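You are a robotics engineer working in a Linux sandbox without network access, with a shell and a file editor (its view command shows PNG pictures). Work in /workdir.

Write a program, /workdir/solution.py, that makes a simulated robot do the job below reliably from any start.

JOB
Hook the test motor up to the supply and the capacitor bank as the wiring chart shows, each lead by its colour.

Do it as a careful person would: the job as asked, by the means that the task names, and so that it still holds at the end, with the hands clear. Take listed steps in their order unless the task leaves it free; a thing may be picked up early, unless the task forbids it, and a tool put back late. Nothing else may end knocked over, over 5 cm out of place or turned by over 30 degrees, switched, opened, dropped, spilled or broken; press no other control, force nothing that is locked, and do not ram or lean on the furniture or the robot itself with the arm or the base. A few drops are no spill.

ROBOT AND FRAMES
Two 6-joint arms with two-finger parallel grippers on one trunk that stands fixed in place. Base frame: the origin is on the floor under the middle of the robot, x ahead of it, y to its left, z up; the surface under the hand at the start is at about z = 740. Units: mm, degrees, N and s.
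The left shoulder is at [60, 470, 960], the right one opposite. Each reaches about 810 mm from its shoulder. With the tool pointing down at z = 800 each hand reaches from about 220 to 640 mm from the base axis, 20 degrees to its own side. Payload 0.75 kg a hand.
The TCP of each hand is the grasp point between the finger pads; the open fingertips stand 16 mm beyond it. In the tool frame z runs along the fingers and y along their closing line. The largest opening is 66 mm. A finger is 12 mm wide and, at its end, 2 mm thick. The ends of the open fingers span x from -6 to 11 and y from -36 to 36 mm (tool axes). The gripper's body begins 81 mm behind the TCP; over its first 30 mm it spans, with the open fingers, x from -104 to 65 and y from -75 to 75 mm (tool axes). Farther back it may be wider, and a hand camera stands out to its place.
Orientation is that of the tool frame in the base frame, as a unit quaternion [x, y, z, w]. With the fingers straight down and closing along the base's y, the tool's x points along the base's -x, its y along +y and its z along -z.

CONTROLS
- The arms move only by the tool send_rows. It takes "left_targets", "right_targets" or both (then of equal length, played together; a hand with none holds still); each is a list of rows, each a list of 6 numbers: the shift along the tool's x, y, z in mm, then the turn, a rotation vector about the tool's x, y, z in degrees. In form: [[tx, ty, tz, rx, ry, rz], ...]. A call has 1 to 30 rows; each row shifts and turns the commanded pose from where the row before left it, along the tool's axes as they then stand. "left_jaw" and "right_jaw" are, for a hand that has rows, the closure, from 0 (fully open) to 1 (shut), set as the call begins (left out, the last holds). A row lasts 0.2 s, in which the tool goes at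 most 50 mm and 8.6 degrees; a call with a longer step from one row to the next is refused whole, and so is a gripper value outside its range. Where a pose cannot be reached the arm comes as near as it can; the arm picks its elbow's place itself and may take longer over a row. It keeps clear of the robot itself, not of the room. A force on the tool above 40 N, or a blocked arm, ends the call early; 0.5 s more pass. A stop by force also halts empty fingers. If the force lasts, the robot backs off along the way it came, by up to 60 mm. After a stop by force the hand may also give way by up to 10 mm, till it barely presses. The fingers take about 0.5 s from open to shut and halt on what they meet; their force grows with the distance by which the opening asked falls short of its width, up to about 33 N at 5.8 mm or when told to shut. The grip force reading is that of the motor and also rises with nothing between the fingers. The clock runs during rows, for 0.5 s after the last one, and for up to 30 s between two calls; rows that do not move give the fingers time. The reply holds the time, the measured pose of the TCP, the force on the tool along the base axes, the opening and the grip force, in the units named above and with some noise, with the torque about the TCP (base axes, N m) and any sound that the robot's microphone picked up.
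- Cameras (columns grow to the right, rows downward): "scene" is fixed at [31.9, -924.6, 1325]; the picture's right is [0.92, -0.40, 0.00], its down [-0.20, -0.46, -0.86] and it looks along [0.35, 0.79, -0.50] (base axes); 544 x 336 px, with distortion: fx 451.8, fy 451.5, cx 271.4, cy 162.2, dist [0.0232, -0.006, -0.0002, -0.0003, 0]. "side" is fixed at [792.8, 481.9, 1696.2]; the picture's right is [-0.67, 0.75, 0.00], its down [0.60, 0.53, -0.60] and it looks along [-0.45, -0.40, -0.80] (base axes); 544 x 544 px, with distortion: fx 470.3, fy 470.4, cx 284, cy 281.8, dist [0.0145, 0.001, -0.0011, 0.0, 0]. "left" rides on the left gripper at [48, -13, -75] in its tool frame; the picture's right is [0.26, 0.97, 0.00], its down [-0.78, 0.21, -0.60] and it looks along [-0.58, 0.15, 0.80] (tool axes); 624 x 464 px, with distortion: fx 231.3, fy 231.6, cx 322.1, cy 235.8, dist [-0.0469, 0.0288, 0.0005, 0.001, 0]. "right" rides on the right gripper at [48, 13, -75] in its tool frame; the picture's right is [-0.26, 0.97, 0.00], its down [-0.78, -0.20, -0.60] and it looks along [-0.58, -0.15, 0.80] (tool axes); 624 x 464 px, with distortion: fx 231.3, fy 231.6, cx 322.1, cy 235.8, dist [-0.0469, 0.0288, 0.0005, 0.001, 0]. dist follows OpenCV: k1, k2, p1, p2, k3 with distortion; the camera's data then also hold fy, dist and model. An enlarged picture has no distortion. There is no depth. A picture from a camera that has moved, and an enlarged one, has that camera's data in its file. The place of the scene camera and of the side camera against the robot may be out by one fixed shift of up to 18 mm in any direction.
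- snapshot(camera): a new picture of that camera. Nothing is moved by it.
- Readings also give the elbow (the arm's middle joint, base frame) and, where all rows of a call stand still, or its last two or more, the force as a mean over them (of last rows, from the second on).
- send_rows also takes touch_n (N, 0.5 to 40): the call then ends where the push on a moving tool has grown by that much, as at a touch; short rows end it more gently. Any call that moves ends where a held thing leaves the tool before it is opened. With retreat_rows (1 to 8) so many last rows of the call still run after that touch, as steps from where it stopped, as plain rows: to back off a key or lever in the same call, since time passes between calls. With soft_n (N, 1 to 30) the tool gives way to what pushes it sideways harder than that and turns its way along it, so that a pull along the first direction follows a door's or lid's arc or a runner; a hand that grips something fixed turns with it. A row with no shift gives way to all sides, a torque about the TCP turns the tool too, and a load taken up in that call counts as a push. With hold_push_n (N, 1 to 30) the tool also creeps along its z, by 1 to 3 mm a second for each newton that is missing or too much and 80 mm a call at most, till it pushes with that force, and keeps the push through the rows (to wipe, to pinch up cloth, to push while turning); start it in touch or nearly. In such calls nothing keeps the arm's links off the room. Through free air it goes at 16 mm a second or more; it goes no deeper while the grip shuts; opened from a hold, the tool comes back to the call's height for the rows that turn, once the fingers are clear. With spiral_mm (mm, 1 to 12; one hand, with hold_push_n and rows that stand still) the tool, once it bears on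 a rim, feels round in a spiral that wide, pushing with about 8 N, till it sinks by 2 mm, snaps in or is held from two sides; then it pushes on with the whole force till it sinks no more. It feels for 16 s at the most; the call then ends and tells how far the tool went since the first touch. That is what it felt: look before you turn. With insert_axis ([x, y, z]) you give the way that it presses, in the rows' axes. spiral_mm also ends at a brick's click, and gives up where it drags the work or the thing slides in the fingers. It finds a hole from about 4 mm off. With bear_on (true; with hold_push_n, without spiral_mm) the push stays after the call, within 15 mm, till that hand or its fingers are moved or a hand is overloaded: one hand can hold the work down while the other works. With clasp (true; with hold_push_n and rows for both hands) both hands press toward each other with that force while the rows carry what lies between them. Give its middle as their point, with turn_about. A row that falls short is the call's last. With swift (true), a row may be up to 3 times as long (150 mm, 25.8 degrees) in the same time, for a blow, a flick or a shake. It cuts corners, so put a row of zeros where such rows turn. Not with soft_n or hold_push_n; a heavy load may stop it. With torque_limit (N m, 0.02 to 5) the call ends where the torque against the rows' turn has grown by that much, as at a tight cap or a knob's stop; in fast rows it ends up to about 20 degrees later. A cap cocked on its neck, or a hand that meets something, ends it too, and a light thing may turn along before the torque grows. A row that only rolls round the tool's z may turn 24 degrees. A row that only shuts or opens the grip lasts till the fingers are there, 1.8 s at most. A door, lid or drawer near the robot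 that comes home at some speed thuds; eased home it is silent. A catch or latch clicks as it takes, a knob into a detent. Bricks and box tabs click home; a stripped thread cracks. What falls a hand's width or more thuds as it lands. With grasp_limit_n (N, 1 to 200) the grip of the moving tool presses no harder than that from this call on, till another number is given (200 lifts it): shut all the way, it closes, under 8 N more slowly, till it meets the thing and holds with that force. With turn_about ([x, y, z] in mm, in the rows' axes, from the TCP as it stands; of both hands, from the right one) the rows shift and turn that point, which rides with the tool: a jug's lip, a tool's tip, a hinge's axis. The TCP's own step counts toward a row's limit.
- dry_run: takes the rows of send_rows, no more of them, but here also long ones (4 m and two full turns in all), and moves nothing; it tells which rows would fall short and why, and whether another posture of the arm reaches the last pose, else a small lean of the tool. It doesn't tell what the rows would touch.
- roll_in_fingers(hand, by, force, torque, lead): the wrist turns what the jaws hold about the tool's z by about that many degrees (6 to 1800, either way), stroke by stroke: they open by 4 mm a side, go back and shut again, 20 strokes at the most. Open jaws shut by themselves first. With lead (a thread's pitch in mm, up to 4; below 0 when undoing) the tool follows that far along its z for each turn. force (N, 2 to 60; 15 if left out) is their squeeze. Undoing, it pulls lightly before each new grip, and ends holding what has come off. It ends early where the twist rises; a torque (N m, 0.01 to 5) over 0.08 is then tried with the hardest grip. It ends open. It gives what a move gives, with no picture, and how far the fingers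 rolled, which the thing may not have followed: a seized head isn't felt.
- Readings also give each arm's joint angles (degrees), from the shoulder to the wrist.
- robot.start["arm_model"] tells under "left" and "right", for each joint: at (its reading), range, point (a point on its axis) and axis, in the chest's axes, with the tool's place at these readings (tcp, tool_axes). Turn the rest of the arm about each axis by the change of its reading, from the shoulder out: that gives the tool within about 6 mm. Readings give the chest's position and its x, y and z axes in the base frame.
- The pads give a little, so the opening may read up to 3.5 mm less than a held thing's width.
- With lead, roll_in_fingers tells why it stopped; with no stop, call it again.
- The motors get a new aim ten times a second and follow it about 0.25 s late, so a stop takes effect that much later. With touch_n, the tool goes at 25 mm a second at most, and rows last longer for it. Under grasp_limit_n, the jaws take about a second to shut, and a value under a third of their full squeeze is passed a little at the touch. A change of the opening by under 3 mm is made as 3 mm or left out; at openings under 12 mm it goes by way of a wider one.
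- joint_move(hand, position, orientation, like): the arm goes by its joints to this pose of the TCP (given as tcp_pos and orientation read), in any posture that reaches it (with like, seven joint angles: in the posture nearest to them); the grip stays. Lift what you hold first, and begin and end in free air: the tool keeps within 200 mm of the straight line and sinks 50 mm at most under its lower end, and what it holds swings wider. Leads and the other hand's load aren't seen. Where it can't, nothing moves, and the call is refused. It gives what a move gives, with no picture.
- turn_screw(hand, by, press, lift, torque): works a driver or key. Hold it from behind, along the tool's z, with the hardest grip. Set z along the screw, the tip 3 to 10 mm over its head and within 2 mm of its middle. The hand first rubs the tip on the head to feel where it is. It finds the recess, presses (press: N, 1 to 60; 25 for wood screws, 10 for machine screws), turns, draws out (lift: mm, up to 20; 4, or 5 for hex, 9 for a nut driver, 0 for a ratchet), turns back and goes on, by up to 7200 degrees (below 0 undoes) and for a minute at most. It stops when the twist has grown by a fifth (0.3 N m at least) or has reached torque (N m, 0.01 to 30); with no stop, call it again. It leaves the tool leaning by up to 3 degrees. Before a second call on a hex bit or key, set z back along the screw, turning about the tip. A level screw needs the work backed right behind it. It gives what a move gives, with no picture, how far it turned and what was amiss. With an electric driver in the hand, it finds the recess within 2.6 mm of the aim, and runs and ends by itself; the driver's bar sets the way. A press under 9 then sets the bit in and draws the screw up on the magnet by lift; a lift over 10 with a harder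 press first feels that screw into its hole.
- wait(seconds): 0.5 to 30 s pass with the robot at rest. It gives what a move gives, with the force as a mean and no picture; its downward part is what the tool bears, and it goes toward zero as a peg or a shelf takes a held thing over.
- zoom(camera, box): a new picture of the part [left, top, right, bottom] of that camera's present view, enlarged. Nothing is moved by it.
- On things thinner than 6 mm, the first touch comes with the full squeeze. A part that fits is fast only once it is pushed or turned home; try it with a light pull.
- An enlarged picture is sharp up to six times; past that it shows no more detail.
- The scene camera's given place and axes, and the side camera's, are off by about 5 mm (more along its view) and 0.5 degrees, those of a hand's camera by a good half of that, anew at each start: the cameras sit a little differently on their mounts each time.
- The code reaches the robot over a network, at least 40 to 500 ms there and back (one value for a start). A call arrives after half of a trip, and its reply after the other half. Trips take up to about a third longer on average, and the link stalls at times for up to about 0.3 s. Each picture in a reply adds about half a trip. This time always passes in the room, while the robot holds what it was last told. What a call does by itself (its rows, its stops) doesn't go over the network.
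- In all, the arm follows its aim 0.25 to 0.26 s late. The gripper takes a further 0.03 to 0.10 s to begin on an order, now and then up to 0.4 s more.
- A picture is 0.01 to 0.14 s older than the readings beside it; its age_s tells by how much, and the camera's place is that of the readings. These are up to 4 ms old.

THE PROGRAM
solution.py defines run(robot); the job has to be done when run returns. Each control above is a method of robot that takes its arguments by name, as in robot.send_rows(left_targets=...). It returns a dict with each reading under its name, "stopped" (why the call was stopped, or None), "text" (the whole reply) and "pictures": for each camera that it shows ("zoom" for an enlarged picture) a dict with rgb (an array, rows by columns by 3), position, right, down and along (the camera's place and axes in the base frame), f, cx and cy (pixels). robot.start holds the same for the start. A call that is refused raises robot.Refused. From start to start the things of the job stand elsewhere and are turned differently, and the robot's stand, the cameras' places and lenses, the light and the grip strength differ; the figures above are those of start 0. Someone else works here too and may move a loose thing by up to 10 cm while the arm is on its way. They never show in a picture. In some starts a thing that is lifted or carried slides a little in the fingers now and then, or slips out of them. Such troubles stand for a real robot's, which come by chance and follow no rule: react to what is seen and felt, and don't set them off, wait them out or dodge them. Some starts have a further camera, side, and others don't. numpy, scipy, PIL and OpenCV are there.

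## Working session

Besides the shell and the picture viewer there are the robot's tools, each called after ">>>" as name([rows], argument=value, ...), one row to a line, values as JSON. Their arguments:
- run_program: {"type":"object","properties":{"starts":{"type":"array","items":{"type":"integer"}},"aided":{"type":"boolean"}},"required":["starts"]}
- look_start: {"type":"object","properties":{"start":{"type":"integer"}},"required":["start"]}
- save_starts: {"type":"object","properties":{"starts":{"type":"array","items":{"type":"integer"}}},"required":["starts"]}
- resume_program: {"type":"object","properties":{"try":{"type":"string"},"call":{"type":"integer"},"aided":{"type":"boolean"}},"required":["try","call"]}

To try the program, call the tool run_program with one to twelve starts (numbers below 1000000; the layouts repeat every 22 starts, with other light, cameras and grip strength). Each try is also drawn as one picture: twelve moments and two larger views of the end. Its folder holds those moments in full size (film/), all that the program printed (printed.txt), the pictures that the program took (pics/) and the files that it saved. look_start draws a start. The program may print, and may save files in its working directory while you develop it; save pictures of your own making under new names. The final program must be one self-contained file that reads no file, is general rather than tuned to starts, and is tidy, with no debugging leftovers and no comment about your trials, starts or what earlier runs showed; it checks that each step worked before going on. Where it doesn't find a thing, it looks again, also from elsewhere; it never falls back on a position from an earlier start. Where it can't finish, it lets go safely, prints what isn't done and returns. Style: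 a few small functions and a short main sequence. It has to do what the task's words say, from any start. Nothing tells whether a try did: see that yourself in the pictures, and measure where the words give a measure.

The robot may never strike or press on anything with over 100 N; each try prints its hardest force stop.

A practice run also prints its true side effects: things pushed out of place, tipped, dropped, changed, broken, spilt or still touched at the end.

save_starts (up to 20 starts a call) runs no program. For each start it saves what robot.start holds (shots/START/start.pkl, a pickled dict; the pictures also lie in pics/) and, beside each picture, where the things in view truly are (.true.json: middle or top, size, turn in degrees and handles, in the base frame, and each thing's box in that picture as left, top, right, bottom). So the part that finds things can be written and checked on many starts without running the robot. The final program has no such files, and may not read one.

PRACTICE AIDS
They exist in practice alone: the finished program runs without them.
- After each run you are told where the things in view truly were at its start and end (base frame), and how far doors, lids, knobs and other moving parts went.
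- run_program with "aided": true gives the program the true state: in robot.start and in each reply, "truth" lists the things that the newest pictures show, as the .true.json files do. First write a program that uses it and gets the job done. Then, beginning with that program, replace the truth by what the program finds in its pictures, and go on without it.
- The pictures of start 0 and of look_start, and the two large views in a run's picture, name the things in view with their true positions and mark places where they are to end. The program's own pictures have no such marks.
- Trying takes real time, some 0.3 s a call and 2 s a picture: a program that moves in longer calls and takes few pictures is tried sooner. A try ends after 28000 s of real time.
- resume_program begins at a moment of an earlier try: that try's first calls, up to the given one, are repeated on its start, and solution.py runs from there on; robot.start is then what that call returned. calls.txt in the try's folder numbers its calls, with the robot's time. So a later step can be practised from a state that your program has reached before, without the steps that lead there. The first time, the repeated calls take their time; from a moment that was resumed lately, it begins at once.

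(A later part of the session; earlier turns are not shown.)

```bash
cd /workdir && cat src/a_geom.py src/b_view.py src/c_find.py
```

```text
from itertools import permutations, product
from types import SimpleNamespace

import cv2
import numpy as np
from scipy import ndimage
from scipy.optimize import least_squares
from scipy.spatial.transform import Rotation

UP = np.array([0.0, 0.0, 1.0])
TABLE_Z = 740.0
RANDOM = np.random.default_rng(0)


class Setback(Exception):
    """A step did not work out and has to be begun again."""


def frame(rotation=np.eye(3), position=(0, 0, 0)):
    pose = np.eye(4)
    pose[:3, :3], pose[:3, 3] = rotation, position
    return pose


def shift(*vector):
    return frame(position=np.ravel(vector))


def turn(axis, degrees):
    c, s = np.cos(np.radians(degrees)), np.sin(np.radians(degrees))
    i, j = {"x": (1, 2), "y": (2, 0), "z": (0, 1)}[axis]
    pose = np.eye(4)
    pose[i, i], pose[i, j], pose[j, i], pose[j, j] = c, -s, s, c
    return pose


def twist(six):
    """The pose for a shift (mm) and a rotation vector (degrees)."""
    return frame(cv2.Rodrigues(np.radians(np.array(six[3:], float)))[0], six[:3])


def untwist(pose):
    return np.concatenate([pose[:3, 3], Rotation.from_matrix(pose[:3, :3]).as_rotvec(degrees=True)])


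def place(pose, points):
    return np.asarray(points) @ pose[:3, :3].T + pose[:3, 3]


def wrap(degrees):
    return (degrees + 180) % 360 - 180


def azimuth(vector):
    return np.degrees(np.arctan2(vector[1], vector[0]))


inv, norm = np.linalg.inv, np.linalg.norm


def block(xs, ys, zs):
    return np.array([(x, y, z) for x in xs for y in ys for z in zs], float)


def ring(radius, z, corners=16):
    a = np.linspace(0, 2 * np.pi, corners, endpoint=False)
    return np.c_[radius * np.cos(a), radius * np.sin(a), np.full(corners, z)]


# A plug's frame lies in the middle of its body, with z along the pin.
BODY = np.vstack([block((-6.5, 6.5), (-5.2, 5.2), (-12.7, 12.7)), block((-5.2, 5.2), (-6.5, 6.5), (-12.7, 12.7)),
                  block((-5.2, 5.2), (-5.2, 5.2), (-14, 14))])
PIN = np.vstack([ring(2, 14), ring(2, 26), ring(1.2, 28)])
BOOT = np.vstack([ring(4.5, -14), ring(2.7, -24)])
PLUG = [BODY, PIN, BOOT]


def finger(gap, side):
    """One finger as convex pieces in the tool frame."""
    tip = np.vstack([block((6.5, -6), (0, 2), (17,)), block((14, -13), (0, 17), (-20,))])
    root = np.vstack([tip[4:], block((20, -15), (3, 33), (-30,)), block((20, -22), (6, 40), (-45, -68))])
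    return [(part + (0, gap / 2, 0)) * (1, side, 1) for part in (tip, root)]


class View:
    """A picture with its camera's pose, as the arm's readings have it."""

    def __init__(self, picture, camera=None, hand=None, gap=None, tint=None):
        self.picture, self.hand, self.gap, self.tint, self.maps = picture, hand, gap, tint, {}
        self.camera = camera_pose(picture) if camera is None else camera
        self.size = np.array(picture["rgb"].shape[1::-1])
        logs = np.log(cv2.GaussianBlur(picture["rgb"].astype(np.float32), (0, 0), 0.8) + 6)
        self.tones = logs @ np.float32([[1, -0.5, 1 / 3], [-1, -0.5, 1 / 3], [0, 1, 1 / 3]])
        self.hidden = np.zeros(logs.shape[:2], np.float32)
        if hand is not None:
            self.hide(finger(gap, 1) + finger(gap, -1), [hand])

    def project(self, points):
        local = (points - self.camera[:3, 3]) @ self.camera[:3, :3]
        depth = np.maximum(local[..., 2], 1)
        x, y = local[..., 0] / depth, local[..., 1] / depth
        p = self.picture
        if "dist" in p:
            k1, k2, p1, p2, _ = p["dist"]
            r = np.minimum(x * x + y * y, 4)
            gain = 1 + k1 * r + k2 * r * r
            x, y = x * gain + 2 * p1 * x * y + p2 * (r + 2 * x * x), y * gain + p1 * (r + 2 * y * y) + 2 * p2 * x * y
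        return np.stack([p["f"] * x + p["cx"], p.get("fy", p["f"]) * y + p["cy"]], -1)

    def cover(self, parts):
        """The pixels that these convex pieces cover."""
        mask = np.zeros(self.size[::-1], np.float32)
        for part in parts:
            corners = self.project(part).clip(-2e4, 2e4).astype(np.int32)
            cv2.fillConvexPoly(mask, cv2.convexHull(corners), 1)
        return mask

    def hide(self, parts, poses):
        """Leaves out of all searches what a shape covers at these poses."""
        self.hidden = np.maximum(self.hidden, self.cover([place(pose, part) for pose in poses for part in parts]))

    def likeness(self, colour):
        if colour not in self.maps:
            self.maps[colour] = colour_map(self, colour, self.tint)
        return self.maps[colour]

    def pixels_per_mm(self, point):
        return self.picture["f"] / max((point - self.camera[:3, 3]) @ self.camera[:3, 2], 1)


def camera_pose(picture):
    axes = np.c_[picture["right"], picture["down"], picture["along"]]
    return frame(Rotation.from_matrix(axes).as_matrix(), picture["position"])


def sample(image, pixels, outside=0):
    return cv2.remap(image, np.float32(pixels), None, cv2.INTER_LINEAR, borderValue=(outside,) * 3)


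def outline(view, parts, pose, spacing):
    """Points on the visible silhouette of convex pieces, their outward normals in the picture, and their pieces."""
    hulls = [view.project(place(pose, part)).astype(np.float32) for part in parts]
    order = [cv2.convexHull(hull, returnPoints=False)[:, 0] for hull in hulls]
    points, normals, pieces = [], [], []
    for k, (part, hull, ring_order) in enumerate(zip(parts, hulls, order)):
        corners, flat = part[np.r_[ring_order, ring_order[0]]], hull[np.r_[ring_order, ring_order[0]]]
        steps = np.diff(flat, axis=0)
        run = np.r_[0, np.cumsum(norm(steps, axis=1))]
        if run[-1] < 4:
            continue
        at = np.linspace(0, run[-1], int(np.clip(run[-1] / spacing, 8, 120)), endpoint=False) + 0.01
        edge = np.searchsorted(run, at) - 1
        share = ((at - run[edge]) / (run[edge + 1] - run[edge]))[:, None]
        pixels = flat[edge] + share * steps[edge]
        free = np.ones(len(at), bool)
        for j, other in enumerate(hulls):
            if j != k and np.all(other.min(0) < flat.max(0) + 2) and np.all(other.max(0) > flat.min(0) - 2):
                free &= [cv2.pointPolygonTest(other[order[j]], (float(u), float(v)), True) < -1.5 for u, v in pixels]
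        points.append((corners[edge] + share * (corners[edge + 1] - corners[edge]))[free])
        normals.append((steps[edge][:, ::-1] * (1, -1) / norm(steps[edge], axis=1)[:, None])[free])
        pieces.append(np.full(free.sum(), k))
    if not points:
        return np.zeros((0, 3)), np.zeros((0, 2)), np.zeros(0, int)
    return np.vstack(points), np.vstack(normals), np.concatenate(pieces)


def find_edges(view, points, normals, pieces, reach, strength):
    """For each outline point the best edge within reach (pixels) along its normal; NaN where there is none."""
    offsets = np.arange(-np.ceil(reach) - 3, np.ceil(reach) + 3.1, 0.5)
    pixels = view.project(points)
    lines = pixels[:, None] + offsets[:, None] * normals[:, None]
    score = strength(view, lines, pieces)
    usable = ndimage.maximum_filter1d(sample(view.hidden, lines, 1), 11, axis=1) < 0.1
    peak = (score >= ndimage.maximum_filter1d(score, 5, axis=1)) & usable & (np.abs(offsets) <= reach)
    best = np.argmax(score * peak * (1 - 0.4 * (offsets / reach) ** 2), axis=1).clip(1, len(offsets) - 2)
    before, top, after = (score[np.arange(len(best)), best + k] for k in (-1, 0, 1))
    offset = offsets[best] + 0.25 * (after - before) / np.maximum(2 * top - before - after, 1e-6)
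    found = peak[np.arange(len(best)), best] & (top > 1)
    return np.where(found, (pixels * normals).sum(1) + offset, np.nan), usable[:, len(offsets) // 2]


def fit_shape(views, parts, guess, spread, strength, reaches, start=None):
    """Moves a shape onto the edges in the views.

    The pose may leave the guess by about spread (mm and degrees, in the shape's axes); reaches are the search
    widths of the rounds in mm. Gives the pose, and for each piece the share of its visible outline on an edge.
    """
    spread = np.array(spread, float)
    x = np.zeros(6) if start is None else untwist(inv(guess) @ start) / spread
    for reach in reaches:
        pose, seen = guess @ twist(x * spread), []
        for view in views:
            scale = np.median([view.pixels_per_mm(place(pose, part).mean(0)) for part in parts])
            points, normals, pieces = outline(view, parts, pose, max(scale, 2))
            if len(points):
                width = max(reach * scale, 2)
                goal, visible = find_edges(view, place(pose, points), normals, pieces, width, strength)
                seen.append((view, points[visible], normals[visible], goal[visible], pieces[visible], width))
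        if not seen:
            return pose, np.zeros(len(parts))

        def misses(x):
            pose = guess @ twist(x * spread)
            return np.concatenate([((view.project(place(pose, points)) * normals).sum(1) - goal) / width
                                   for view, points, normals, goal, _, width in seen])

        for _ in range(5):
            miss = misses(x)
            good = np.isfinite(miss)
            slope = np.array([misses(x + 0.01 * e) - miss for e in np.eye(6)]).T[good] / 0.01
            weighted = slope.T * 3 / (1 + (miss[good] / 0.4) ** 2)
            x = x - np.linalg.solve(weighted @ slope + np.eye(6), weighted @ miss[good] + x)
    hit, pieces = np.abs(misses(x)) < 0.6, np.concatenate([s[4] for s in seen])
    shares = np.bincount(pieces, hit, len(parts)) / np.maximum(np.bincount(pieces, minlength=len(parts)), 8)
    return guess @ twist(x * spread), shares


def dark_edge(view, lines, pieces=None):
    """Edge strength for things that are darker than what surrounds them."""
    bright = np.exp(sample(view.tones, lines)[..., 2])
    return ndimage.gaussian_filter1d(bright, 1.5, axis=1, order=1) / (bright.max(1, keepdims=True) * 0.01)


def plug_edge(colour):
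    """Edge strength for a plug: its colour ends at the rim of body and boot, and the bare pin has any rim."""
    def strength(view, lines, pieces):
        change = norm(ndimage.gaussian_filter1d(sample(view.tones, lines), 1.5, axis=1, order=1) * (1, 1, 0.4), axis=2)
        rim = np.minimum(change, 0.02 + change / 4) / 0.006
        likeness = ndimage.uniform_filter1d(sample(view.likeness(colour), lines), 5, axis=1)
        inside = np.maximum(np.roll(likeness, 5, axis=1), 0.7 if colour == "white" else 0.1)
        body = dark_edge(view, lines) if colour == "black" else rim * (0.1 + inside * (1 - np.roll(likeness, -5, axis=1)))
        return np.where(pieces[:, None] == 1, 0.9 * rim, body)
    return strength


def ramp(value, low, high):
    return np.clip((value - low) / (high - low), 0, 1)


def colour_map(view, colour, table):
    """How much each pixel looks like a lead of this colour, judged against the bench top's tint."""
    red, blue = view.tones[..., 0] - table[0], view.tones[..., 1] - table[1]
    bench = (np.abs(red) < 0.06) & (np.abs(blue) < 0.1)
    bright = view.tones[..., 2] - np.median(view.tones[..., 2][bench] if bench.mean() > 0.03 else view.tones[..., 2])
    grey = ramp(blue, 0.08, 0.2) * ramp(blue, 0.6, 0.45) * ramp(np.abs(red + 0.08), 0.25, 0.15)
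    dim = ramp(blue, 0.02, 0.15) * ramp(blue, 0.6, 0.45) * ramp(np.abs(red), 0.35, 0.25)
    bluish = ramp(blue, 0.45, 0.65) * ramp(red, -0.12, -0.22)
    return np.float32({
        "red": ramp(red, 0.2, 0.4),
        "blue": bluish * ramp(bright, -1.1, -0.8),  # the supply's sides are a darker blue
        "green": ramp(red, -0.22, -0.4) * ramp(blue, 0.5, 0.35),
        "yellow": ramp(blue, -0.12, -0.3) * ramp(red, 0.35, 0.25),
        "white": grey * ramp(bright, -0.25, -0.05),
        "black": np.maximum(dim * ramp(bright, -0.25, -0.45), grey * ramp(bright, 0.2, 0.05)),  # its faces shine
        "dark": dim * ramp(bright, -0.25, -0.45),
        "colourless": dim,
        "bluish": bluish,
    }[colour]) * (1 - view.hidden)


def top_view(view, image, low, high, z, scale, outside=0):
    """The image as seen from straight above on the plane at z, and that plane's points."""
    x, y = np.meshgrid(np.arange(low[0], high[0], 1 / scale), np.arange(low[1], high[1], 1 / scale), indexing="ij")
    points = np.stack([x, y, np.full_like(x, z)], -1)
    return sample(image, view.project(points), outside), points


def lying(position, heading):
    """The pose of a plug that lies flat, its pin toward the heading and its x up."""
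    return shift(position) @ turn("z", heading) @ turn("y", 90) @ turn("z", 180)


PLUG_SPOTS = [(block((-9, -4.5, 0, 4.5, 9), (-4, 0, 4), (0,)), 1.0), (block((-16, -19, -22), (0,), (0,)), 0.4),
              (block((-8, 0, 8), (-12, 12), (0,)), -0.5), (block((19, 23), (-5, 5), (0,)), -0.4),
              (block((-21,), (-8, 8), (0,)), -0.2), (block((20, 24, 34), (0,), (0,)), -0.3)]


def spot_plugs(flat, points):
    """Poses of plug-shaped patches in a view from above, with their scores."""
    thick = cv2.blur(flat, (9, 9))
    labels, count = ndimage.label(thick > 0.62)
    flat, found = cv2.GaussianBlur(flat, (0, 0), 1), []
    headings = np.arange(0, 360, 6)
    turns = np.array([turn("z", heading)[:2, :2] for heading in headings])
    for k, box in enumerate(ndimage.find_objects(labels), 1):
        cells = np.argwhere(labels[box] == k) + (box[0].start, box[1].start)
        if not 12 < len(cells) < 2500:
            continue
        cells = cells[np.all(cells % 2 == 0, axis=1)]
        if not len(cells):
            continue
        score = 0
        for spots, weight in PLUG_SPOTS:
            at = cells[:, None, None] + spots[:, :2] @ turns.transpose(0, 2, 1)
            score = score + weight * ndimage.map_coordinates(flat, np.moveaxis(at, -1, 0), order=1).mean(-1)
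        while score.max() > 0.6:
            i, j = np.unravel_index(score.argmax(), score.shape)
            found.append((score[i, j], lying(points[tuple(cells[i])], headings[j])))
            local = (cells - cells[i]) @ turns[j]
            score[(np.abs(local[:, 0]) < 26) & (np.abs(local[:, 1]) < 12)] = 0
    return found


def spot_lying(views, colour, middle, reach, floors):
    """Plugs of a colour that seem to lie on one of the floors near a point, as (score, pose), the best first."""
    spots = []
    raised = 5.5 if colour == "white" else 0.0  # of a white plug only the upper face shows well
    for floor in floors:
        tops = [top_view(view, view.likeness(colour), middle[:2] - reach, middle[:2] + reach, floor + 6.5 + raised, 1)
                for view in views]
        spots += spot_plugs(np.mean([flat for flat, _ in tops], axis=0), tops[0][1])
    return sorted([(score, shift(-raised * UP) @ pose) for score, pose in spots if score > 0.8], key=lambda s: -s[0])


def filled_with(views, colour, pose, part=0.8 * BODY):
    """How much of a part of a plug at this pose has a colour."""
    masks = [view.cover([place(pose, part)]) * (1 - view.hidden) for view in views]
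    return np.mean([(view.likeness(colour) * mask).sum() / (mask.sum() + 1) for view, mask in zip(views, masks)])


def measure_lying(views, colour, score, guess, spread=(4, 3, 3, 6, 12, 10)):
    """The pose of a plug that was spotted, if its outline and its colour bear that out."""
    pose, shares = fit_shape(views, PLUG, guess, spread, plug_edge(colour), (3, 1.8, 1, 0.6))
    own, dark = filled_with(views, colour, pose), filled_with(views, "dark", pose, BOOT * (0.7, 0.7, 1))
    log('    lying', colour, [v.n for v in views], pose[:3, 3], azimuth(pose[:, 2]), 'tilt', np.degrees(np.arcsin(pose[2, 2])), 'score', score, shares, own, dark)
    if score + shares @ (0.6, 0.15, 0.25) > 1.55 and shares[0] > 0.45 and own > 0.35 and (dark > 0.5) == (colour == "black"):
        return pose


def spot_hanging(views, colour, guess, spread, rounds=6, count=1500):
    """The pose near the guess at which a plug on its cord best covers the colour, and its score."""
    spots = np.vstack([points for points, _ in HANGING_SPOTS])
    weights = np.concatenate([np.full(len(points), weight / len(points)) for points, weight in HANGING_SPOTS])
    maps = [cv2.GaussianBlur(view.likeness(colour), (0, 0), view.pixels_per_mm(guess[:3, 3])) for view in views]
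    spread, x = np.array(spread, float), RANDOM.normal(size=(4 * count, 5))
    for k in range(rounds):
        turns = guess[:3, :3] @ Rotation.from_rotvec(np.c_[x[:, 3:] * spread[3:], 0 * x[:, 0]], degrees=True).as_matrix()
        middles, score = place(guess, x[:, :3] * spread[:3]), -0.015 * (x ** 2).sum(1)
        for view, likeness in zip(views, maps):
            across = np.cross(turns[..., 2], middles - view.camera[:3, 3])
            axes = np.stack([turns[..., 2], across / norm(across, axis=1)[:, None]], 1)
            score += sample(likeness, view.project(middles[:, None] + spots @ axes)) @ weights / len(views)
        best = np.argsort(-score)[:max(count // 20 >> k, 10)]
        x = x[RANDOM.choice(best, count)] + RANDOM.normal(size=(count, 5)) * 0.5 * 0.6 ** k * RANDOM.random((count, 1))
    return frame(turns[best[0]], middles[best[0]]), score[best[0]]


HANGING_SPOTS = [(np.array(list(product(along, across)), float), weight) for along, across, weight in (
    ((-12, -6, 0, 6, 12), (-5, 0, 5), 1.0), ((-22, -26, -32, -38), (0,), 0.5), ((-12, 0, 12), (-11.5, 11.5), -0.6),
    ((23, 27), (-5, 5), -0.3), ((-23, -32), (-7, 7), -0.3))]


def measure_hanging(views, colour, guess, doubt):
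    """The pose of a plug that hangs pin down within some doubt (mm) of a guess, and how well it shows."""
    tone = {"black": "colourless", "white": "colourless", "blue": "bluish"}.get(colour, colour)
    rough, score = spot_hanging(views, tone, guess, (*doubt, 5, 5))
    fits = [fit_shape(views, PLUG, rough @ turn("z", yaw), (1.5, 3, 1.5, 5, 3, 15), plug_edge(tone), (3, 1.8, 1, 0.5, 0.3))
            for yaw in (0, -30, 30)]
    pose, shares = max(fits, key=lambda fit: fit[1] @ (1, 0.2, 0.3))
    log('    hanging', [v.n for v in views], pose[:3, 3], untwist(inv(guess) @ pose), 'score', score, shares)
    return pose, score + shares @ (0.6, 0.15, 0.25)
```

```bash
cd /workdir && cat src/d_panel.py src/e_arm.py src/f_bench.py
```

```text
# The panel's frame lies in the motor's middle rear socket, with the base frame's axes.
BOXES = {"supply": (165, 8, "115 V,230 V,N,AUX,TEMP,EARTH"), "motor": (0, 0, "U1,U2,Z1,TH,PE,Z2"),
         "capacitor": (-165, 8, "COM,12 uF,16 uF,20 uF,25 uF,30 uF")}
SOCKETS = {label: np.array([-40.0 * (k // 3), y + 42 * (1 - k % 3), z])
           for y, z, labels in BOXES.values() for k, label in enumerate(labels.split(","))}
SOCKET_RINGS = [ring(7.1, 0, 24) + at for at in SOCKETS.values()]
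BOX_HEIGHT = 48.0
PANEL_Z = TABLE_Z + BOX_HEIGHT


def search_panel(view, guess, spread, rounds=7, count=2000):
    """The pose near the guess at which the most sockets fall on dark rings in white."""
    bright = np.exp(view.tones[..., 2]) * (1 - view.hidden)
    white = np.percentile(bright, 98)
    centres = np.array(list(SOCKETS.values()))
    inner = ring(4.8, 0, 6)
    outer = np.array([(11, 0, 0), (8, 8, 0), (8, -8, 0), (0, 11, 0), (0, -11, 0), (0, 20, 0), (0, -20, 0)])
    pivot = 0.3 * view.camera[:3, 3] + 0.7 * view.hand[:3, 3]
    spots = place(guess, (centres[:, None] + np.vstack([inner, outer])).reshape(-1, 3)) - pivot
    spread = np.array(spread, float)
    x = RANDOM.normal(size=(4 * count, 6))
    for k in range(rounds):
        turns = Rotation.from_rotvec(x[:, 3:] * spread[3:], degrees=True).as_matrix()
        pixels = view.project(spots @ turns.transpose(0, 2, 1) + (x[:, :3] * spread[:3] + pivot)[:, None])
        shade = sample(bright, pixels).reshape(len(x), len(centres), -1)
        ground = np.sort(shade[..., len(inner):], axis=-1)[..., 1:4].mean(-1) + 1
        rings = ramp(1 - shade[..., :len(inner)].mean(-1) / ground, 0.1, 0.7) * ramp(ground / white, 0.2, 0.6)
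        score = rings.sum(1) - 0.03 * (x ** 2).sum(1)
        best = np.argsort(-score)[:max(count // 20 >> k, 10)]
        top = x[best[0]]
        x = x[RANDOM.choice(best, count)] + RANDOM.normal(size=(count, 6)) * 0.5 * 0.6 ** k * RANDOM.random((count, 1))
        x[0] = top
    return shift(pivot) @ twist(top * spread) @ shift(-pivot) @ guess


def spot_panel(view):
    """A rough pose of the panel, from the row of three white tops."""
    bright = np.exp(view.tones[..., 2])
    white = np.float32(ramp(bright / np.percentile(bright, 98), 0.7, 0.85) * ramp(view.tones[..., 1] - view.tint[1], 0.05, 0.15))
    flat, points = top_view(view, white, (150, -500), (800, 500), PANEL_Z + 5, 0.25)
    best = (-np.inf, None)
    for yaw in range(-20, 21, 5):
        x, y, _ = np.moveaxis(place(turn("z", -yaw), block(range(-160, 161, 4), range(-300, 301, 4), (0,))), -1, 0)
        edge = np.maximum(np.abs(x + 16) - 52, np.abs(np.abs(np.abs(y) - 82.5) - 82.5) - 69)
        pattern = np.where(edge < 0, 1, -1.0 * (edge < 25)).reshape(81, -1)
        score = cv2.filter2D(flat, -1, pattern, borderType=cv2.BORDER_CONSTANT)
        at = points.reshape(-1, 3)[score.argmax()]
        best = max(best, (score.max(), shift(at[0], at[1], PANEL_Z) @ turn("z", yaw)), key=lambda item: item[0])
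    return best[1]


# How far each joint comes to rest from its command (degrees), and its stiffness (N m per radian).
SAG = np.array([0.0, 1.0, 0.4, 0.0, 0.2, 0.0])
SLACK = np.array([0.08, 0.55, 0.27, 0.0, 0.1, 0.0])
STIFFNESS = np.array([60.0, 230.0, 250.0, 70.0, 135.0, 30.0])


class Arm:
    """One arm with its camera. Joint angles are as read; poses are true ones, once the arm is calibrated."""

    def __init__(self, robot, name):
        self.robot, self.name, self.side = robot, name, 1 if name == "left" else -1
        model = robot.start["arm_model"][name]
        shoulder, elbow, wrist = (np.array(model["point"][k]) for k in (1, 3, 5))
        self.shoulder = shoulder + np.round(robot.start["chest position"])
        self.upper, self.fore, self.reach = norm(elbow - shoulder), norm(wrist - elbow), norm(model["tcp"] - wrist)
        self.crook = np.degrees(np.arccos((elbow - shoulder)[2] / self.upper)) * np.sign(
            (elbow - shoulder)[:2] @ (wrist - shoulder)[:2]) - model["at"][1]
        self.low, self.high = np.delete(np.array(model["range"]), 2, 0).T
        self.errors, self.tint, self.heard = np.zeros(12), None, ""
        self.held, self.meant = None, None  # a plug's pose in the tool frame, as last seen and as the grip was meant
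        self.firm = False  # whether the grip is one for plugging in
        self.read(robot.start)
        self.command = self.joints - SAG
        self.lens = robot.start["pictures"][name]
        self.given_mount = inv(self.read_pose) @ camera_pose(self.lens)

    def read(self, reply):
        name = self.name
        self.read_pose = frame(Rotation.from_quat(reply[name + "_orientation"]).as_matrix(), reply[name + "_tcp_pos"])
        self.joints = self.sharpen(np.delete(np.array(reply[name + "_joint angles"], float), 2), self.read_pose)
        self.gap = reply[name + "_finger_gap"]
        self.force = np.array(reply.get(name + "_mean force", reply[name + "_wrist_force"]))
        self.heard += "".join(line for line in reply["text"].splitlines() if line.startswith("heard"))
        self.reply = reply

    @property
    def pose(self):
        return self.forward(self.joints)

    @property
    def mount(self):
        return self.given_mount @ twist(self.errors[6:])

    def chain(self, q):
        s = -self.side
        base = shift(self.shoulder) @ turn("z", s * q[0])
        elbow = base @ turn("y", q[1] + self.crook) @ shift(0, 0, self.upper) @ turn("y", q[2] - self.crook)
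        wrist = elbow @ shift(0, 0, self.fore) @ turn("z", s * q[3]) @ turn("y", q[4]) @ turn("z", s * q[5])
        return wrist @ shift(0, 0, self.reach)

    def forward(self, q):
        return self.chain(q + self.errors[:6])

    def jacobian(self, q, point=np.eye(4)):
        """How a frame that rides on the tool shifts and turns along its own axes, per degree of each joint."""
        back = inv(self.chain(q) @ point)
        return np.array([untwist(back @ self.chain(q + 0.01 * e) @ point) for e in np.eye(6)]).T / 0.01

    def sharpen(self, q, pose):
        """Rounded joint angles, refined by the pose that was read with them."""
        slope = self.jacobian(q)
        return q + np.linalg.solve(slope.T @ slope + np.eye(6), slope.T @ untwist(inv(self.chain(q)) @ pose))

    def postures(self, pose, margin=4):
        """The joint angles that reach a pose with the wrist bent forward, in a list that is empty if there are none."""
        x, y, z = pose[:3, 3] - pose[:3, 2] * self.reach - self.shoulder
        far, s = norm((x, y, z)), -self.side
        if not 150 < far < self.upper + self.fore - margin:
            return []
        waist, slope = azimuth((x, y)), np.degrees(np.arctan2(np.hypot(x, y), z))
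        lift = np.degrees(np.arccos((self.upper ** 2 + far ** 2 - self.fore ** 2) / (2 * self.upper * far)))
        drop = np.degrees(np.arccos((self.fore ** 2 + far ** 2 - self.upper ** 2) / (2 * self.fore * far)))
        m = (turn("z", waist) @ turn("y", slope + drop))[:3, :3].T @ pose[:3, :3]
        roll, bend, spin = np.degrees([np.arctan2(m[1, 2], m[0, 2]), np.arccos(np.clip(m[2, 2], -1, 1)),
                                       np.arctan2(m[2, 1], -m[2, 0])])
        q = wrap(np.array([s * waist, slope - lift - self.crook, lift + drop + self.crook, s * roll, bend, s * spin])
                 - self.errors[:6])
        return [q] if np.minimum(q - self.low, self.high - q).min() > margin and q[4] > 1.5 * margin else []

    def toward(self, pose, q=None, point=np.eye(4), weights=(1, 1, 1, 3, 3, 3)):
        """The joint angles near q that bring a frame riding on the tool as close as they can to a pose."""
        q = self.joints if q is None else q
        weights, effort = np.array(weights, float), np.diag([0.1, 0.1, 0.1, 0.3, 0.3, 0.3]) ** 2
        for _ in range(6):
            slope = self.jacobian(q + self.errors[:6], point) * weights[:, None]
            miss = untwist(inv(self.forward(q) @ point) @ pose) * weights
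            step = np.linalg.solve(slope.T @ slope + effort, slope.T @ miss)
            q = np.clip(q + step / max(np.abs(step).max() / 15, 1), self.low + 1, self.high - 1)
            if np.abs(step).max() < 0.05:
                break
        return q

    def displaced(self, q, vector):
        """These joint angles with the tool moved by a vector and the wrist's joints as they are."""
        goal, q = self.forward(q)[:3, 3] + vector, q.copy()
        for _ in range(6):
            pose = self.forward(q)
            slope = pose[:3, :3] @ self.jacobian(q + self.errors[:6])[:3, :3]
            q[:3] += np.linalg.solve(slope.T @ slope + 0.05 * np.eye(3), slope.T @ (goal - pose[:3, 3])).clip(-15, 15)
            q[2] = max(q[2], self.crook + 10)
        return q

    def check(self):
        if self.reply["stopped"]:
            self.command = self.joints
            raise Setback(self.reply["stopped"])

    def rows_to(self, end, speed):
        """How many rows it takes to bring the command to these joint angles."""
        line = np.linspace(self.command, end, 9)
        steps = np.array([untwist(inv(self.chain(a)) @ self.chain(b)) for a, b in zip(line, line[1:])])
        return 1 + int(8 * max(norm(steps[:, :3], axis=1).max() / speed * 5, norm(steps[:, 3:], axis=1).max() / 8,
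                               np.abs(line[1] - line[0]).max() / 12))

    def commands(self, path):
        """The commands for a path; in the last, each joint is told to go on by what will hold it back."""
        way = path[-1] - (path[-2] if len(path) > 1 else self.joints)
        last = np.where((np.abs(way) < 0.04) & (len(path) == 1), self.command, path[-1] - SAG + np.sign(way) * SLACK)
        return [q - SAG for q in path[:-1]] + [last]

    def move(self, *path, speed=200):
        move({self: path}, speed)

    def note_lag(self, before):
        """Brings the remembered command in line with where the free arm has come to rest."""
        way, lag = self.joints - before, self.joints - self.command - SAG
        self.command = self.joints - SAG - np.where(np.abs(way) > 0.1, -np.sign(way) * SLACK, lag.clip(-SLACK, SLACK))

    def swing(self, q):
        """Goes to these joint angles by the joints, whichever way the wrist is bent."""
        pose, before = self.chain(q - SAG), self.joints
        try:
            self.read(self.robot.joint_move(hand=self.name, position=pose[:3, 3].tolist(), like=np.insert(q, 2, 0).tolist(),
                                            orientation=Rotation.from_matrix(pose[:3, :3]).as_quat().tolist()))
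        except self.robot.Refused as refusal:
            raise Setback(refusal) from None
        self.check()
        self.command = q - SAG
        self.note_lag(before)

    def settle(self, pose, point=np.eye(4), within=1.0, speed=80, tries=4):
        """Brings a frame that rides on the tool to a nearby pose; gives the distance that is left."""
        for _ in range(tries):
            self.move(self.toward(pose, point=point), speed=speed)
            miss = norm((self.pose @ point - pose)[:3, 3])
            if miss < within:
                break
        return miss

    def bear(self, force, aim, point=np.eye(4)):
        """One step toward pushing with a force at a frame that rides on the tool, which is kept turned like the aim."""
        pose, slope = self.pose @ point, self.jacobian(self.joints + self.errors[:6], point)
        torque = np.degrees(slope[:3].T @ pose[:3, :3].T @ (force + self.force)) / 1000
        tilt = untwist(inv(pose) @ aim) * (0, 0, 0, 0.8, 0.8, 0.8)
        upright = np.linalg.solve(slope.T @ slope + 0.03 * np.eye(6), slope.T @ tilt)
        drive({self: [self.command + np.degrees(torque / STIFFNESS) + upright]}, speed=30)

    def grip(self, gap):
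        self.held, self.firm = None, False
        send({self: np.zeros((3, 6))}, **{self.name + "_jaw": 1 - gap / 66})

    def look(self, point=None, width=None):
        """A picture from the hand's camera; with a point, enlarged to so many mm around it."""
        if point is None:
            picture = self.robot.snapshot(camera=self.name)["pictures"][self.name]
        else:
            whole = View(self.lens, self.pose @ self.mount)
            half = whole.size * np.clip(width * whole.pixels_per_mm(point) / whole.size[1], 1 / 6, 1) / 2
            middle = np.clip(whole.project(point), half, whole.size - half)
            box = np.r_[middle - half, middle + half].round().astype(int).tolist()
            picture = self.robot.zoom(camera=self.name, box=box)["pictures"]["zoom"]
        self.joints = self.sharpen(self.joints, camera_pose(picture) @ inv(self.given_mount))
        return View(picture, self.pose @ self.mount, self.pose, self.gap, self.tint)


def send(rows, **options):
    """Plays rows on one arm or on both."""
    reply = next(iter(rows)).robot.send_rows(**{arm.name + "_targets": rows[arm].tolist() for arm in rows}, **options)
    for arm in rows:
        arm.read(reply)
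        if reply["stopped"]:
            arm.command = arm.joints
    arm.check()


def drive(commands, speed):
    """Takes each arm's command through its joint angles, the arms keeping in step."""
    rows = {arm: [] for arm in commands}
    for ends in zip(*commands.values()):
        count = max(arm.rows_to(end, speed) for arm, end in zip(commands, ends))
        for arm, end in zip(commands, ends):
            poses = [arm.chain(q) for q in np.linspace(arm.command, end, count + 1)]
            rows[arm] += [untwist(inv(a) @ b) for a, b in zip(poses, poses[1:])]
            arm.command = end
    for parts in zip(*(np.array_split(steps, (len(steps) + 27) // 28) for steps in rows.values())):
        send({arm: np.vstack([part, np.zeros((2, 6))]) for arm, part in zip(rows, parts)})


def move(paths, speed):
    """Takes each arm through its postures in free air."""
    before = {arm: path[-2] if len(path) > 1 else arm.joints for arm, path in paths.items()}
    drive({arm: arm.commands(path) for arm, path in paths.items()}, speed)
    for arm, path in paths.items():
        arm.note_lag(before[arm])
        if np.abs(arm.joints - path[-1]).max() > 60:
            log('  flipped', arm.joints, path[-1])
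            arm.swing(path[-1])


def hand_pose(heading, lean):
    """The hand pointing down and leaning toward a heading, with its camera on that side."""
    return turn("z", heading) @ turn("y", 180 - lean) @ turn("z", 180)


def hand_points(gap):
    """Points on the outside of the hand, in the tool frame."""
    levels = ((16.5, -5.5, 1.5), (-2, -9, 9), (-20, -13, 17), (-33, -15, 30), (-50, -22, 33), (-70, -22, 33))
    finger = np.vstack([block((6, back), (gap / 2, gap / 2 + thick), (z,)) for z, back, thick in levels])
    return np.vstack([finger, finger * (1, -1, 1), block((40, 52, 64), (-26, 0, 26), (-64, -80, -100)),
                      block((-25, 25), range(-75, 76, 15), (-78, -111)),
                      *(block((x,), (-24, 0, 24), (z,)) for x, z in ((-55, -84), (-80, -86), (-104, -92), (-115, -117), (-78, -136))),
                      block((-32, 32), (-32, 32), (-140, -170, -200, -230))])


def platform_distance(points):
    return np.maximum(points[..., 0] - 172, points[..., 2] - 832)


class Bench:
    """What is known of the bench: where the panel stands, and which sockets hold a plug."""

    def __init__(self, arms):
        self.arms, self.panel, self.sightings, self.filled = arms, None, [], {}
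        self.chart_front, self.last_seen = {1: 205.0, -1: 205.0}, {}

    @property
    def table(self):
        return self.panel[2, 3] - BOX_HEIGHT

    def other(self, arm):
        return next(other for other in self.arms.values() if other is not arm)

    def solids(self, cords=0):
        """The lower and upper corners of all that stands on the bench, in the panel's frame."""
        floor = -BOX_HEIGHT
        solids = [((-67, y - 69, floor), (35, y + 69, z)) for y, z, _ in BOXES.values()]
        solids += [((75, -65, floor), (202, 65, -43)), ((35, -55, floor), (100, 0, -25)), ((88, -48, floor), (186, 48, 100))]
        for side, front in self.chart_front.items():
            y = sorted((0, 265 * side))
            solids += [((front + 0.5 * max(top - 90, 0), y[0], floor), (600, y[1], top)) for top in (90, 170, 250, 330)]
        solids += [(SOCKETS[name] - (8 + cords, 8 + cords, 0), SOCKETS[name] + (8 + cords, 8 + cords, 38 + cords))
                   for name in self.filled]
        return np.array(solids, float)

    def distance(self, points, cords=0):
        """How far each point is from the things on the bench and from the robot's own platform."""
        solids, local = self.solids(cords), place(inv(self.panel), points)[..., None, :]
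        outside = np.maximum(solids[:, 0] - local, local - solids[:, 1])
        things = (norm(outside.clip(0), axis=-1) + outside.max(-1).clip(None, 0)).min(-1)
        return np.minimum(things, platform_distance(points))

    def floor(self, point):
        """The height of what a thing at this place would lie on."""
        at = place(inv(self.panel), point)[:2]
        tops = [high[2] for low, high in self.solids()[:6] if np.all(low[:2] < at) and np.all(at < high[:2])]
        return self.panel[2, 3] + max(tops, default=-BOX_HEIGHT)

    def note_free(self, point):
        """Takes the chart's stand to begin only behind a point at which a plug lies."""
        x, y, _ = place(inv(self.panel), point)
        if abs(y) < 290:
            self.chart_front[np.sign(y)] = max(self.chart_front[np.sign(y)], x + 45)

    def within(self, point):
        x, y, _ = place(inv(self.panel), point)
        return -230 < x < 300 and abs(y) < 680

    def room(self, pose, gap, cords=0):
        """The room that is left round a hand at this pose; the fingertips may reach the table."""
        local = hand_points(gap)
        points = place(pose, local) + 10 * UP * (local[:, 2:] > 0)
        above = np.where(local[:, 2] > -30, np.inf, points[:, 2] - self.table)
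        return (np.minimum(self.distance(points, cords), above) - 0.04 * norm(local, axis=1)).min()

    def path_room(self, arm, path, gap, cords=0):
        poses = [arm.forward(q) for a, b in zip(path, path[1:])
                 for q in np.linspace(a, b, int(np.abs((b - a) * (3, 3, 3, 1, 1, 1)).max() / 8) + 2)[1:]]
        return min(min(self.room(pose, gap, cords), pose[2, 3] - self.table) for pose in poses)

    def sight_panel(self, arm, view, doubt):
        """Finds the panel in a picture, near where it is expected, and learns from it; tells whether it could."""
        guess = search_panel(view, self.panel, np.array([3, 3, 3, 1, 1, 1]) * doubt)
        fits = [fit_shape([view], SOCKET_RINGS, guess @ shift(x, y, 0), np.array([4, 4, 4, 1.5, 1.5, 1.5]) * doubt,
                          dark_edge, (3.5, 2.5, 1.5, 0.7)) for x, y in product((0, -40, 40), (0, -42, 42))]
        (_, rival), (pose, shares) = sorted(fits, key=lambda fit: (fit[1] > 0.7).sum())[-2:]
        centres = np.array(list(SOCKETS.values()))[shares > 0.7]
        log('  sight', arm.name, view.n, len(centres), (rival > 0.7).sum())
        if len(centres) < max(8, (rival > 0.7).sum() + 2):
            return False
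        rays = place(inv(view.camera) @ pose, centres)
        self.sightings.append((arm.name, arm.joints, centres, rays / norm(rays, axis=1)[:, None]))
        if self.calibrate() < 0.6:
            return True
        log('  dropped')
        self.sightings.pop()
        self.calibrate()
        return False

    def calibrate(self):
        """Finds the joints' offsets, the cameras' seats and the panel's place that agree with all sightings."""
        spread = np.r_[np.tile([1.2, 0.5, 0.7, 3, 2.5, 3, 2.5, 2.5, 2.5, 0.3, 0.3, 0.3], 2), 50, 50, 2, 5]
        prior = np.r_[np.zeros(24), self.panel[:2, 3], PANEL_Z, 0]

        def misses(x):
            self.arms["left"].errors, self.arms["right"].errors = x[:12], x[12:24]
            self.panel = shift(x[24:27]) @ turn("z", x[27])
            cameras = [self.arms[name].forward(q) @ self.arms[name].mount for name, q, _, _ in self.sightings]
            seen = [place(inv(camera) @ self.panel, s[2]) for camera, s in zip(cameras, self.sightings)]
            return np.concatenate([(x - prior) / spread] + [(at / norm(at, axis=1)[:, None] - s[3]).ravel() / 0.004
                                                            for at, s in zip(seen, self.sightings)])

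        start = np.r_[self.arms["left"].errors, self.arms["right"].errors, self.panel[:3, 3], azimuth(self.panel[:, 0])]
        best = least_squares(misses, start, x_scale=spread, loss="soft_l1", f_scale=2, ftol=1e-4, max_nfev=30).x
        return np.sqrt(np.mean(misses(best) ** 2))


def viewpoints(bench, arm, target, distance, turns):
    """Clear postures from which the camera has the target in the open part of its picture, the nearest first."""
    found = []
    for heading, lean in turns:
        pose = hand_pose(heading, lean)
        pose[:3, 3] = target - place(pose, arm.mount[:3, 3] + distance * np.array([-0.31, 0.06 * arm.side, 0.95]))
        if pose[2, 3] > bench.table + 60 and bench.room(pose, 66, cords=40) > 25:
            found += arm.postures(pose, margin=8)
    return sorted(found, key=lambda q: np.abs(q - arm.joints).sum())


def home(arm):
    return arm.postures(shift(280, 540 * arm.side, 1040) @ hand_pose(180, 0))[0]


def travel(bench, arm, goal):
    """Takes the empty hand to a posture, over whatever is in the way."""
    start = arm.joints
    up, down = (arm.displaced(q, UP * max(bench.table + 220 - arm.forward(q)[2, 3], 0)) for q in (start, goal))
    enough = min(25, *(bench.room(arm.forward(q), arm.gap, cords=30) - 1 for q in (start, goal)))
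    raised = [np.r_[q[0], home(arm)[1:3], q[3:]] for q in (up, down)]
    path = max(([up, down, goal], [up, *raised, down, goal]),
               key=lambda path: min(bench.path_room(arm, [start, *path], arm.gap, cords=30), enough))
    arm.move(*path, speed=240)


def calibrate_arm(bench, arm):
    """Shows the panel to a hand's camera from a round of viewpoints; tells whether it was seen often enough."""
    seen = 0
    for heading, lean, distance in CALIBRATION_VIEWS:
        turns = [((heading + change) * arm.side, lean) for change in (0, -20, 20)]
        for q in viewpoints(bench, arm, place(bench.panel, (-20, 80 * arm.side, 0)), distance, turns)[:1]:
            travel(bench, arm, q)
            seen += bench.sight_panel(arm, arm.look(), doubt=3 if seen < 3 else 1)
    travel(bench, arm, home(arm))
    return seen >= 4


def get_bearings(bench):
    """Finds the panel, and calibrates both arms on it."""
    for arm in bench.arms.values():
        arm.move(home(arm))
        view = arm.look()
        ground = top_view(view, view.tones, (280, 560 * arm.side - 260), (420, 560 * arm.side + 260), TABLE_Z, 0.2)[0]
        arm.tint = np.median(ground.reshape(-1, 3), axis=0)
    for x, arm in product((330, 390), bench.arms.values()):
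        arm.move(*arm.postures(shift(x, 110 * arm.side, 1100) @ hand_pose(180, -10)))
        bench.panel, bench.sightings = spot_panel(arm.look()), []
        log('panel', untwist(bench.panel))
        if calibrate_arm(bench, arm) and calibrate_arm(bench, bench.other(arm)):
            return
    raise Setback("the sockets are not in sight")


CALIBRATION_VIEWS = [(-160, 10, 270), (-160, -15, 220), (-100, 20, 230), (-60, 45, 260), (-20, 20, 200),
                     (20, 40, 240), (70, 10, 220), (140, -10, 260)]
```

```bash
cd /workdir && cat src/g_plan.py src/h_search.py
```

```text
OPENING = 28
# Lean of the hand toward the cord, turn about the vertical and lean to the side.
GRIPS = list(product((35, 28), (8, -8), (0,))) + list(product((35, 28, 15, 0, -20, -35), (0,), (0, 12, -12, 26, -26)))
CATCH = shift(0, 0, -3) @ turn("y", 40 - 90) @ shift(0, 0, -9)  # the hand's pose in the frame of a hanging plug
HANG = 459.0  # how far one plug of a lead hangs under the other


def hand_on_plug(lean, yaw=0, roll=0):
    """The hand's pose in the frame of a lying plug, with the fingertips just down on what the plug lies on."""
    pose = shift(0, 0, -3) @ turn("x", yaw) @ turn("z", roll) @ turn("y", lean - 90) @ shift(0, 0, -11.5)
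    tips = place(pose, block((-5.5, 5.5), (-OPENING / 2, OPENING / 2), (16.5,)))
    return shift(-6.5 - tips[:, 0].min(), 0, 0) @ pose


def levelled(plug):
    """A plug's pose without its roll, and without a slope that is too slight to matter."""
    slope = np.degrees(np.arcsin(plug[2, 2]))
    return lying(plug[:3, 3], azimuth(plug[:, 2])) @ turn("y", slope if abs(slope) > 12 else 0)


def seated(bench, socket, yaw=0.0):
    """A plug's pose in a socket; at no yaw its x is toward the robot."""
    return bench.panel @ shift(SOCKETS[socket]) @ turn("z", yaw) @ turn("y", 180) @ shift(0, 0, -14)


def ease(bench, arm, q, gap):
    """How comfortable a posture is: 0 at best, and less the nearer it is to a thing or to a limit of the arm."""
    room = bench.room(arm.forward(q), gap)
    limits = min((q - arm.low).min(), (arm.high - q).min(), q[4] - 3, q[2] - arm.crook - 12)
    return -np.inf if room < 0 else min(room - 12, 0) + min(limits - 15, 0)


def plugging_way(bench, arm, socket, held):
    """The best way to have a plug in a socket, as (ease, posture, yaw)."""
    best = (-np.inf, None, None)
    for yaw in range(-70, 71, 10):
        hand = seated(bench, socket, yaw) @ inv(held)
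        sinking = platform_distance(place(shift(-40 * UP) @ hand, hand_points(12))).min()  # a push aims that much lower
        for q, above in product(arm.postures(hand), arm.postures(shift(25 * UP) @ hand)):
            if np.abs(q - above).max() < 40:
                score = ease(bench, arm, q, 24) - abs(yaw) / 16 + min(sinking - 12, 0)
                best = max(best, (score, q, yaw), key=lambda way: way[0])
    return best


def taking_ways(bench, plug):
    """Ways to take a lying plug; best are those in which it can be plugged in without a change of grip."""
    ways = []
    for arm, (lean, yaw, roll) in product(bench.arms.values(), GRIPS):
        for q in arm.postures(plug @ hand_on_plug(lean, yaw, roll)):
            score = ease(bench, arm, q, OPENING) - (abs(yaw) + abs(roll)) / 3
            score += (lean - 35) / 2 if lean >= 28 else -18 - abs(lean - 15) / 8
            ways.append(SimpleNamespace(score=score, arm=arm, plug=plug, grip=(lean, yaw, roll), posture=q))
    return [way for way in ways if way.score > -np.inf]


def meeting_place(bench, giver, offset=(0, 0, 0)):
    """Where the lower plug of a raised lead is to hang, over the bare strip in front of the boxes.

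    An offset is counted away from the robot, toward the giver's side and up.
    """
    return np.array([place(bench.panel, (-125, 0, 0))[0] + offset[0], (50 + offset[1]) * giver.side,
                     bench.table + 178 + offset[2]])


def hanging(arm, position):
    """The pose of a plug that hangs pin down, facing an arm's side."""
    return shift(position) @ turn("z", -90 * arm.side) @ turn("y", 180)


def facing_posture(arm, position):
    """The posture in which a hand points to the other's side and has a plug that hangs at a position in its fingers."""
    return arm.toward(hanging(arm, position) @ CATCH, np.array([40.0, 20, 110, 50, 45, -80]))


def raised_posture(bench, arm):
    """The posture in which the held plug stands pin up, with the other end of its lead at the meeting place."""
    for tilt in (0, 20, 40, 60, 80):
        for q in arm.postures(shift(meeting_place(bench, arm, HANG * UP)) @ turn("z", 180) @ turn("y", -tilt) @ inv(arm.held)):
            return q
    raise Setback("the lead cannot be raised")


def upright(arm, q, position):
    """The posture with the fingers straight down at a position and the hand rolled as in another posture."""
    q = np.r_[q[:3], 0, 0, np.clip(q[3] + q[5], -170, 170)]
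    for _ in range(4):
        q[4] = np.clip(180 - q[1] - q[2], 15, 120)
        q = arm.displaced(q, position - arm.forward(q)[:3, 3])
    return q


def straight_path(arm, goal):
    """Postures that turn the wrist evenly on a straight way to a goal."""
    a, b = arm.pose[:3, 3], arm.forward(goal)[:3, 3]
    steps = [(arm.joints + share * (goal - arm.joints), a + share * (b - a)) for share in np.linspace(0, 1, 7)[1:-1]]
    return [arm.displaced(q, point - arm.forward(q)[:3, 3]) for q, point in steps] + [goal]


def wiring_order(bench, chart):
    """The colours in an order that leaves the hands most room: the rear row of sockets before the front row."""
    def comfort(order):
        before, scores = dict(bench.filled), []
        for colour in order:
            for arm, socket in share_out(bench, chart[colour]).items():
                scores.append(plugging_way(bench, arm, socket, inv(hand_on_plug(37)))[0])
                bench.filled[socket] = 0
        bench.filled = before
        return -sum(score ** 2 for score in scores)

    rows = [[colour for colour in chart if (SOCKETS[chart[colour][1]][0] < 0) == front] for front in (False, True)]
    return [colour for row in rows for colour in max(permutations(row), key=comfort)]


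def share_out(bench, sockets):
    """Which arm serves which socket of a lead, the motor's first."""
    outer, inner = sockets
    arm = bench.arms["left" if SOCKETS[outer][1] > 0 else "right"]
    return {bench.other(arm): inner, arm: outer}


SURVEYS = [(110, 330), (110, -330), (60, 500), (60, -500), (-130, 200), (-130, -200), (130, 170), (130, -170),
           (-130, 0), (-130, 420), (-130, -420), (0, 130), (0, -130)]


def send_home(bench, arm):
    if np.abs(arm.joints - home(arm)).max() > 5:
        travel(bench, arm, home(arm))


def look_at(bench, target):
    """Takes the nearer hand to where it sees a point from above, and gives that arm, if either can."""
    for arm in sorted(bench.arms.values(), key=lambda arm: -arm.side * target[1]):
        for q in viewpoints(bench, arm, target, 310, product(range(0, 360, 30), (18, 35)))[:1]:
            send_home(bench, bench.other(arm))
            travel(bench, arm, q)
            return arm


def step_aside(bench, arm, point):
    """Swings the hand about 100 mm round the shoulder, toward a point if there is room."""
    step = np.eye(6)[0] * np.degrees(100 / norm((arm.pose[:3, 3] - arm.shoulder)[:2]))
    arm.move(max((arm.joints + step, arm.joints - step), key=lambda q: min(
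        bench.path_room(arm, [arm.joints, q], arm.gap, cords=40), 20) - norm((arm.forward(q) @ arm.mount)[:3, 3] - point) / 50))


def loose_view(bench, arm, *close_up):
    """A picture without the plugs that are in their sockets."""
    view = arm.look(*close_up)
    view.hide(PLUG, [seated(bench, *item) for item in bench.filled.items()])
    return view


def crowding(view, colour, plug):
    """How much of the ground on which the fingers will come down beside a plug is taken by other leads."""
    ground = view.cover([place(plug, block((0,), (-20, 20), (-18, 22)))]) * (1 - view.cover([place(plug, 1.3 * BODY)]))
    others = np.max([view.likeness(other) for other in CHART if other != colour], axis=0)
    return (others * ground).sum() / (ground.sum() + 1)


def survey(bench, arm, colour, target):
    """The loose plugs of a colour that show from where the hand is, each with how crowded it lies."""
    plugs, sightings, floors = [], [], bench.table + np.arange(0, 73, 8)
    view = loose_view(bench, arm)
    spots = [pose[:3, 3] for _, pose in spot_lying([view], colour, target, 280, floors[:1]) if bench.within(pose[:3, 3])]
    for spot in spots[:5]:
        view = loose_view(bench, arm, spot, 110)
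        if len(sightings) < 3 and spot_lying([view], colour, spot, 45, floors[:1]):
            sightings.append((spot, view))
    if sightings:
        step_aside(bench, arm, sightings[0][0])
    for spot, first in sightings:
        raised = spot + (first.camera[:3, 3] - spot) * 0.08
        views = [first, loose_view(bench, arm, raised, 130)]
        for score, guess in spot_lying(views, colour, raised, 65, floors)[:6]:
            if all(norm((guess - plug)[:2, 3]) > 16 for plug, _ in plugs):
                plug = measure_lying(views, colour, score, guess)
                if plug is not None and bench.within(plug[:3, 3]) and bench.floor(plug[:3, 3]) < plug[2, 3] + 5:
                    height = plug[2, 3] - bench.floor(plug[:3, 3]) - 7
                    plugs.append((shift(-height * UP * (height < 7)) @ plug, crowding(first, colour, plug)))
    log(' plugs', [(place(inv(bench.panel), p[:3, 3]).round(), round(azimuth(p[:, 2])), round(np.degrees(np.arcsin(p[2, 2]))), round(c, 2)) for p, c in plugs])
    return plugs


def find_lead(bench, colour, near, whim):
    """Looks round the bench, beginning at a point, for a way to take a lead; whim varies the choice."""
    targets = [place(bench.panel, (x, y, -BOX_HEIGHT)) for x, y in SURVEYS]
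    targets = [near] + [target for target in targets[:2] if norm(target - near) > 80] + targets[2:]
    ways = []
    for k, target in enumerate(targets):
        arm = look_at(bench, target)
        plugs = [] if arm is None else survey(bench, arm, colour, target)
        for plug, _ in plugs:
            bench.note_free(plug[:3, 3])
        for plug, crowded in plugs:
            ways += [(way.score - 80 * crowded, way) for way in taking_ways(bench, levelled(plug))]
        if ways and max(score for score, _ in ways) > -40 - 5 * k:
            break
    if not ways:
        raise Setback("no plug is in sight and within reach")
    return max(ways, key=lambda item: item[0] + whim * RANDOM.normal())[1]
```

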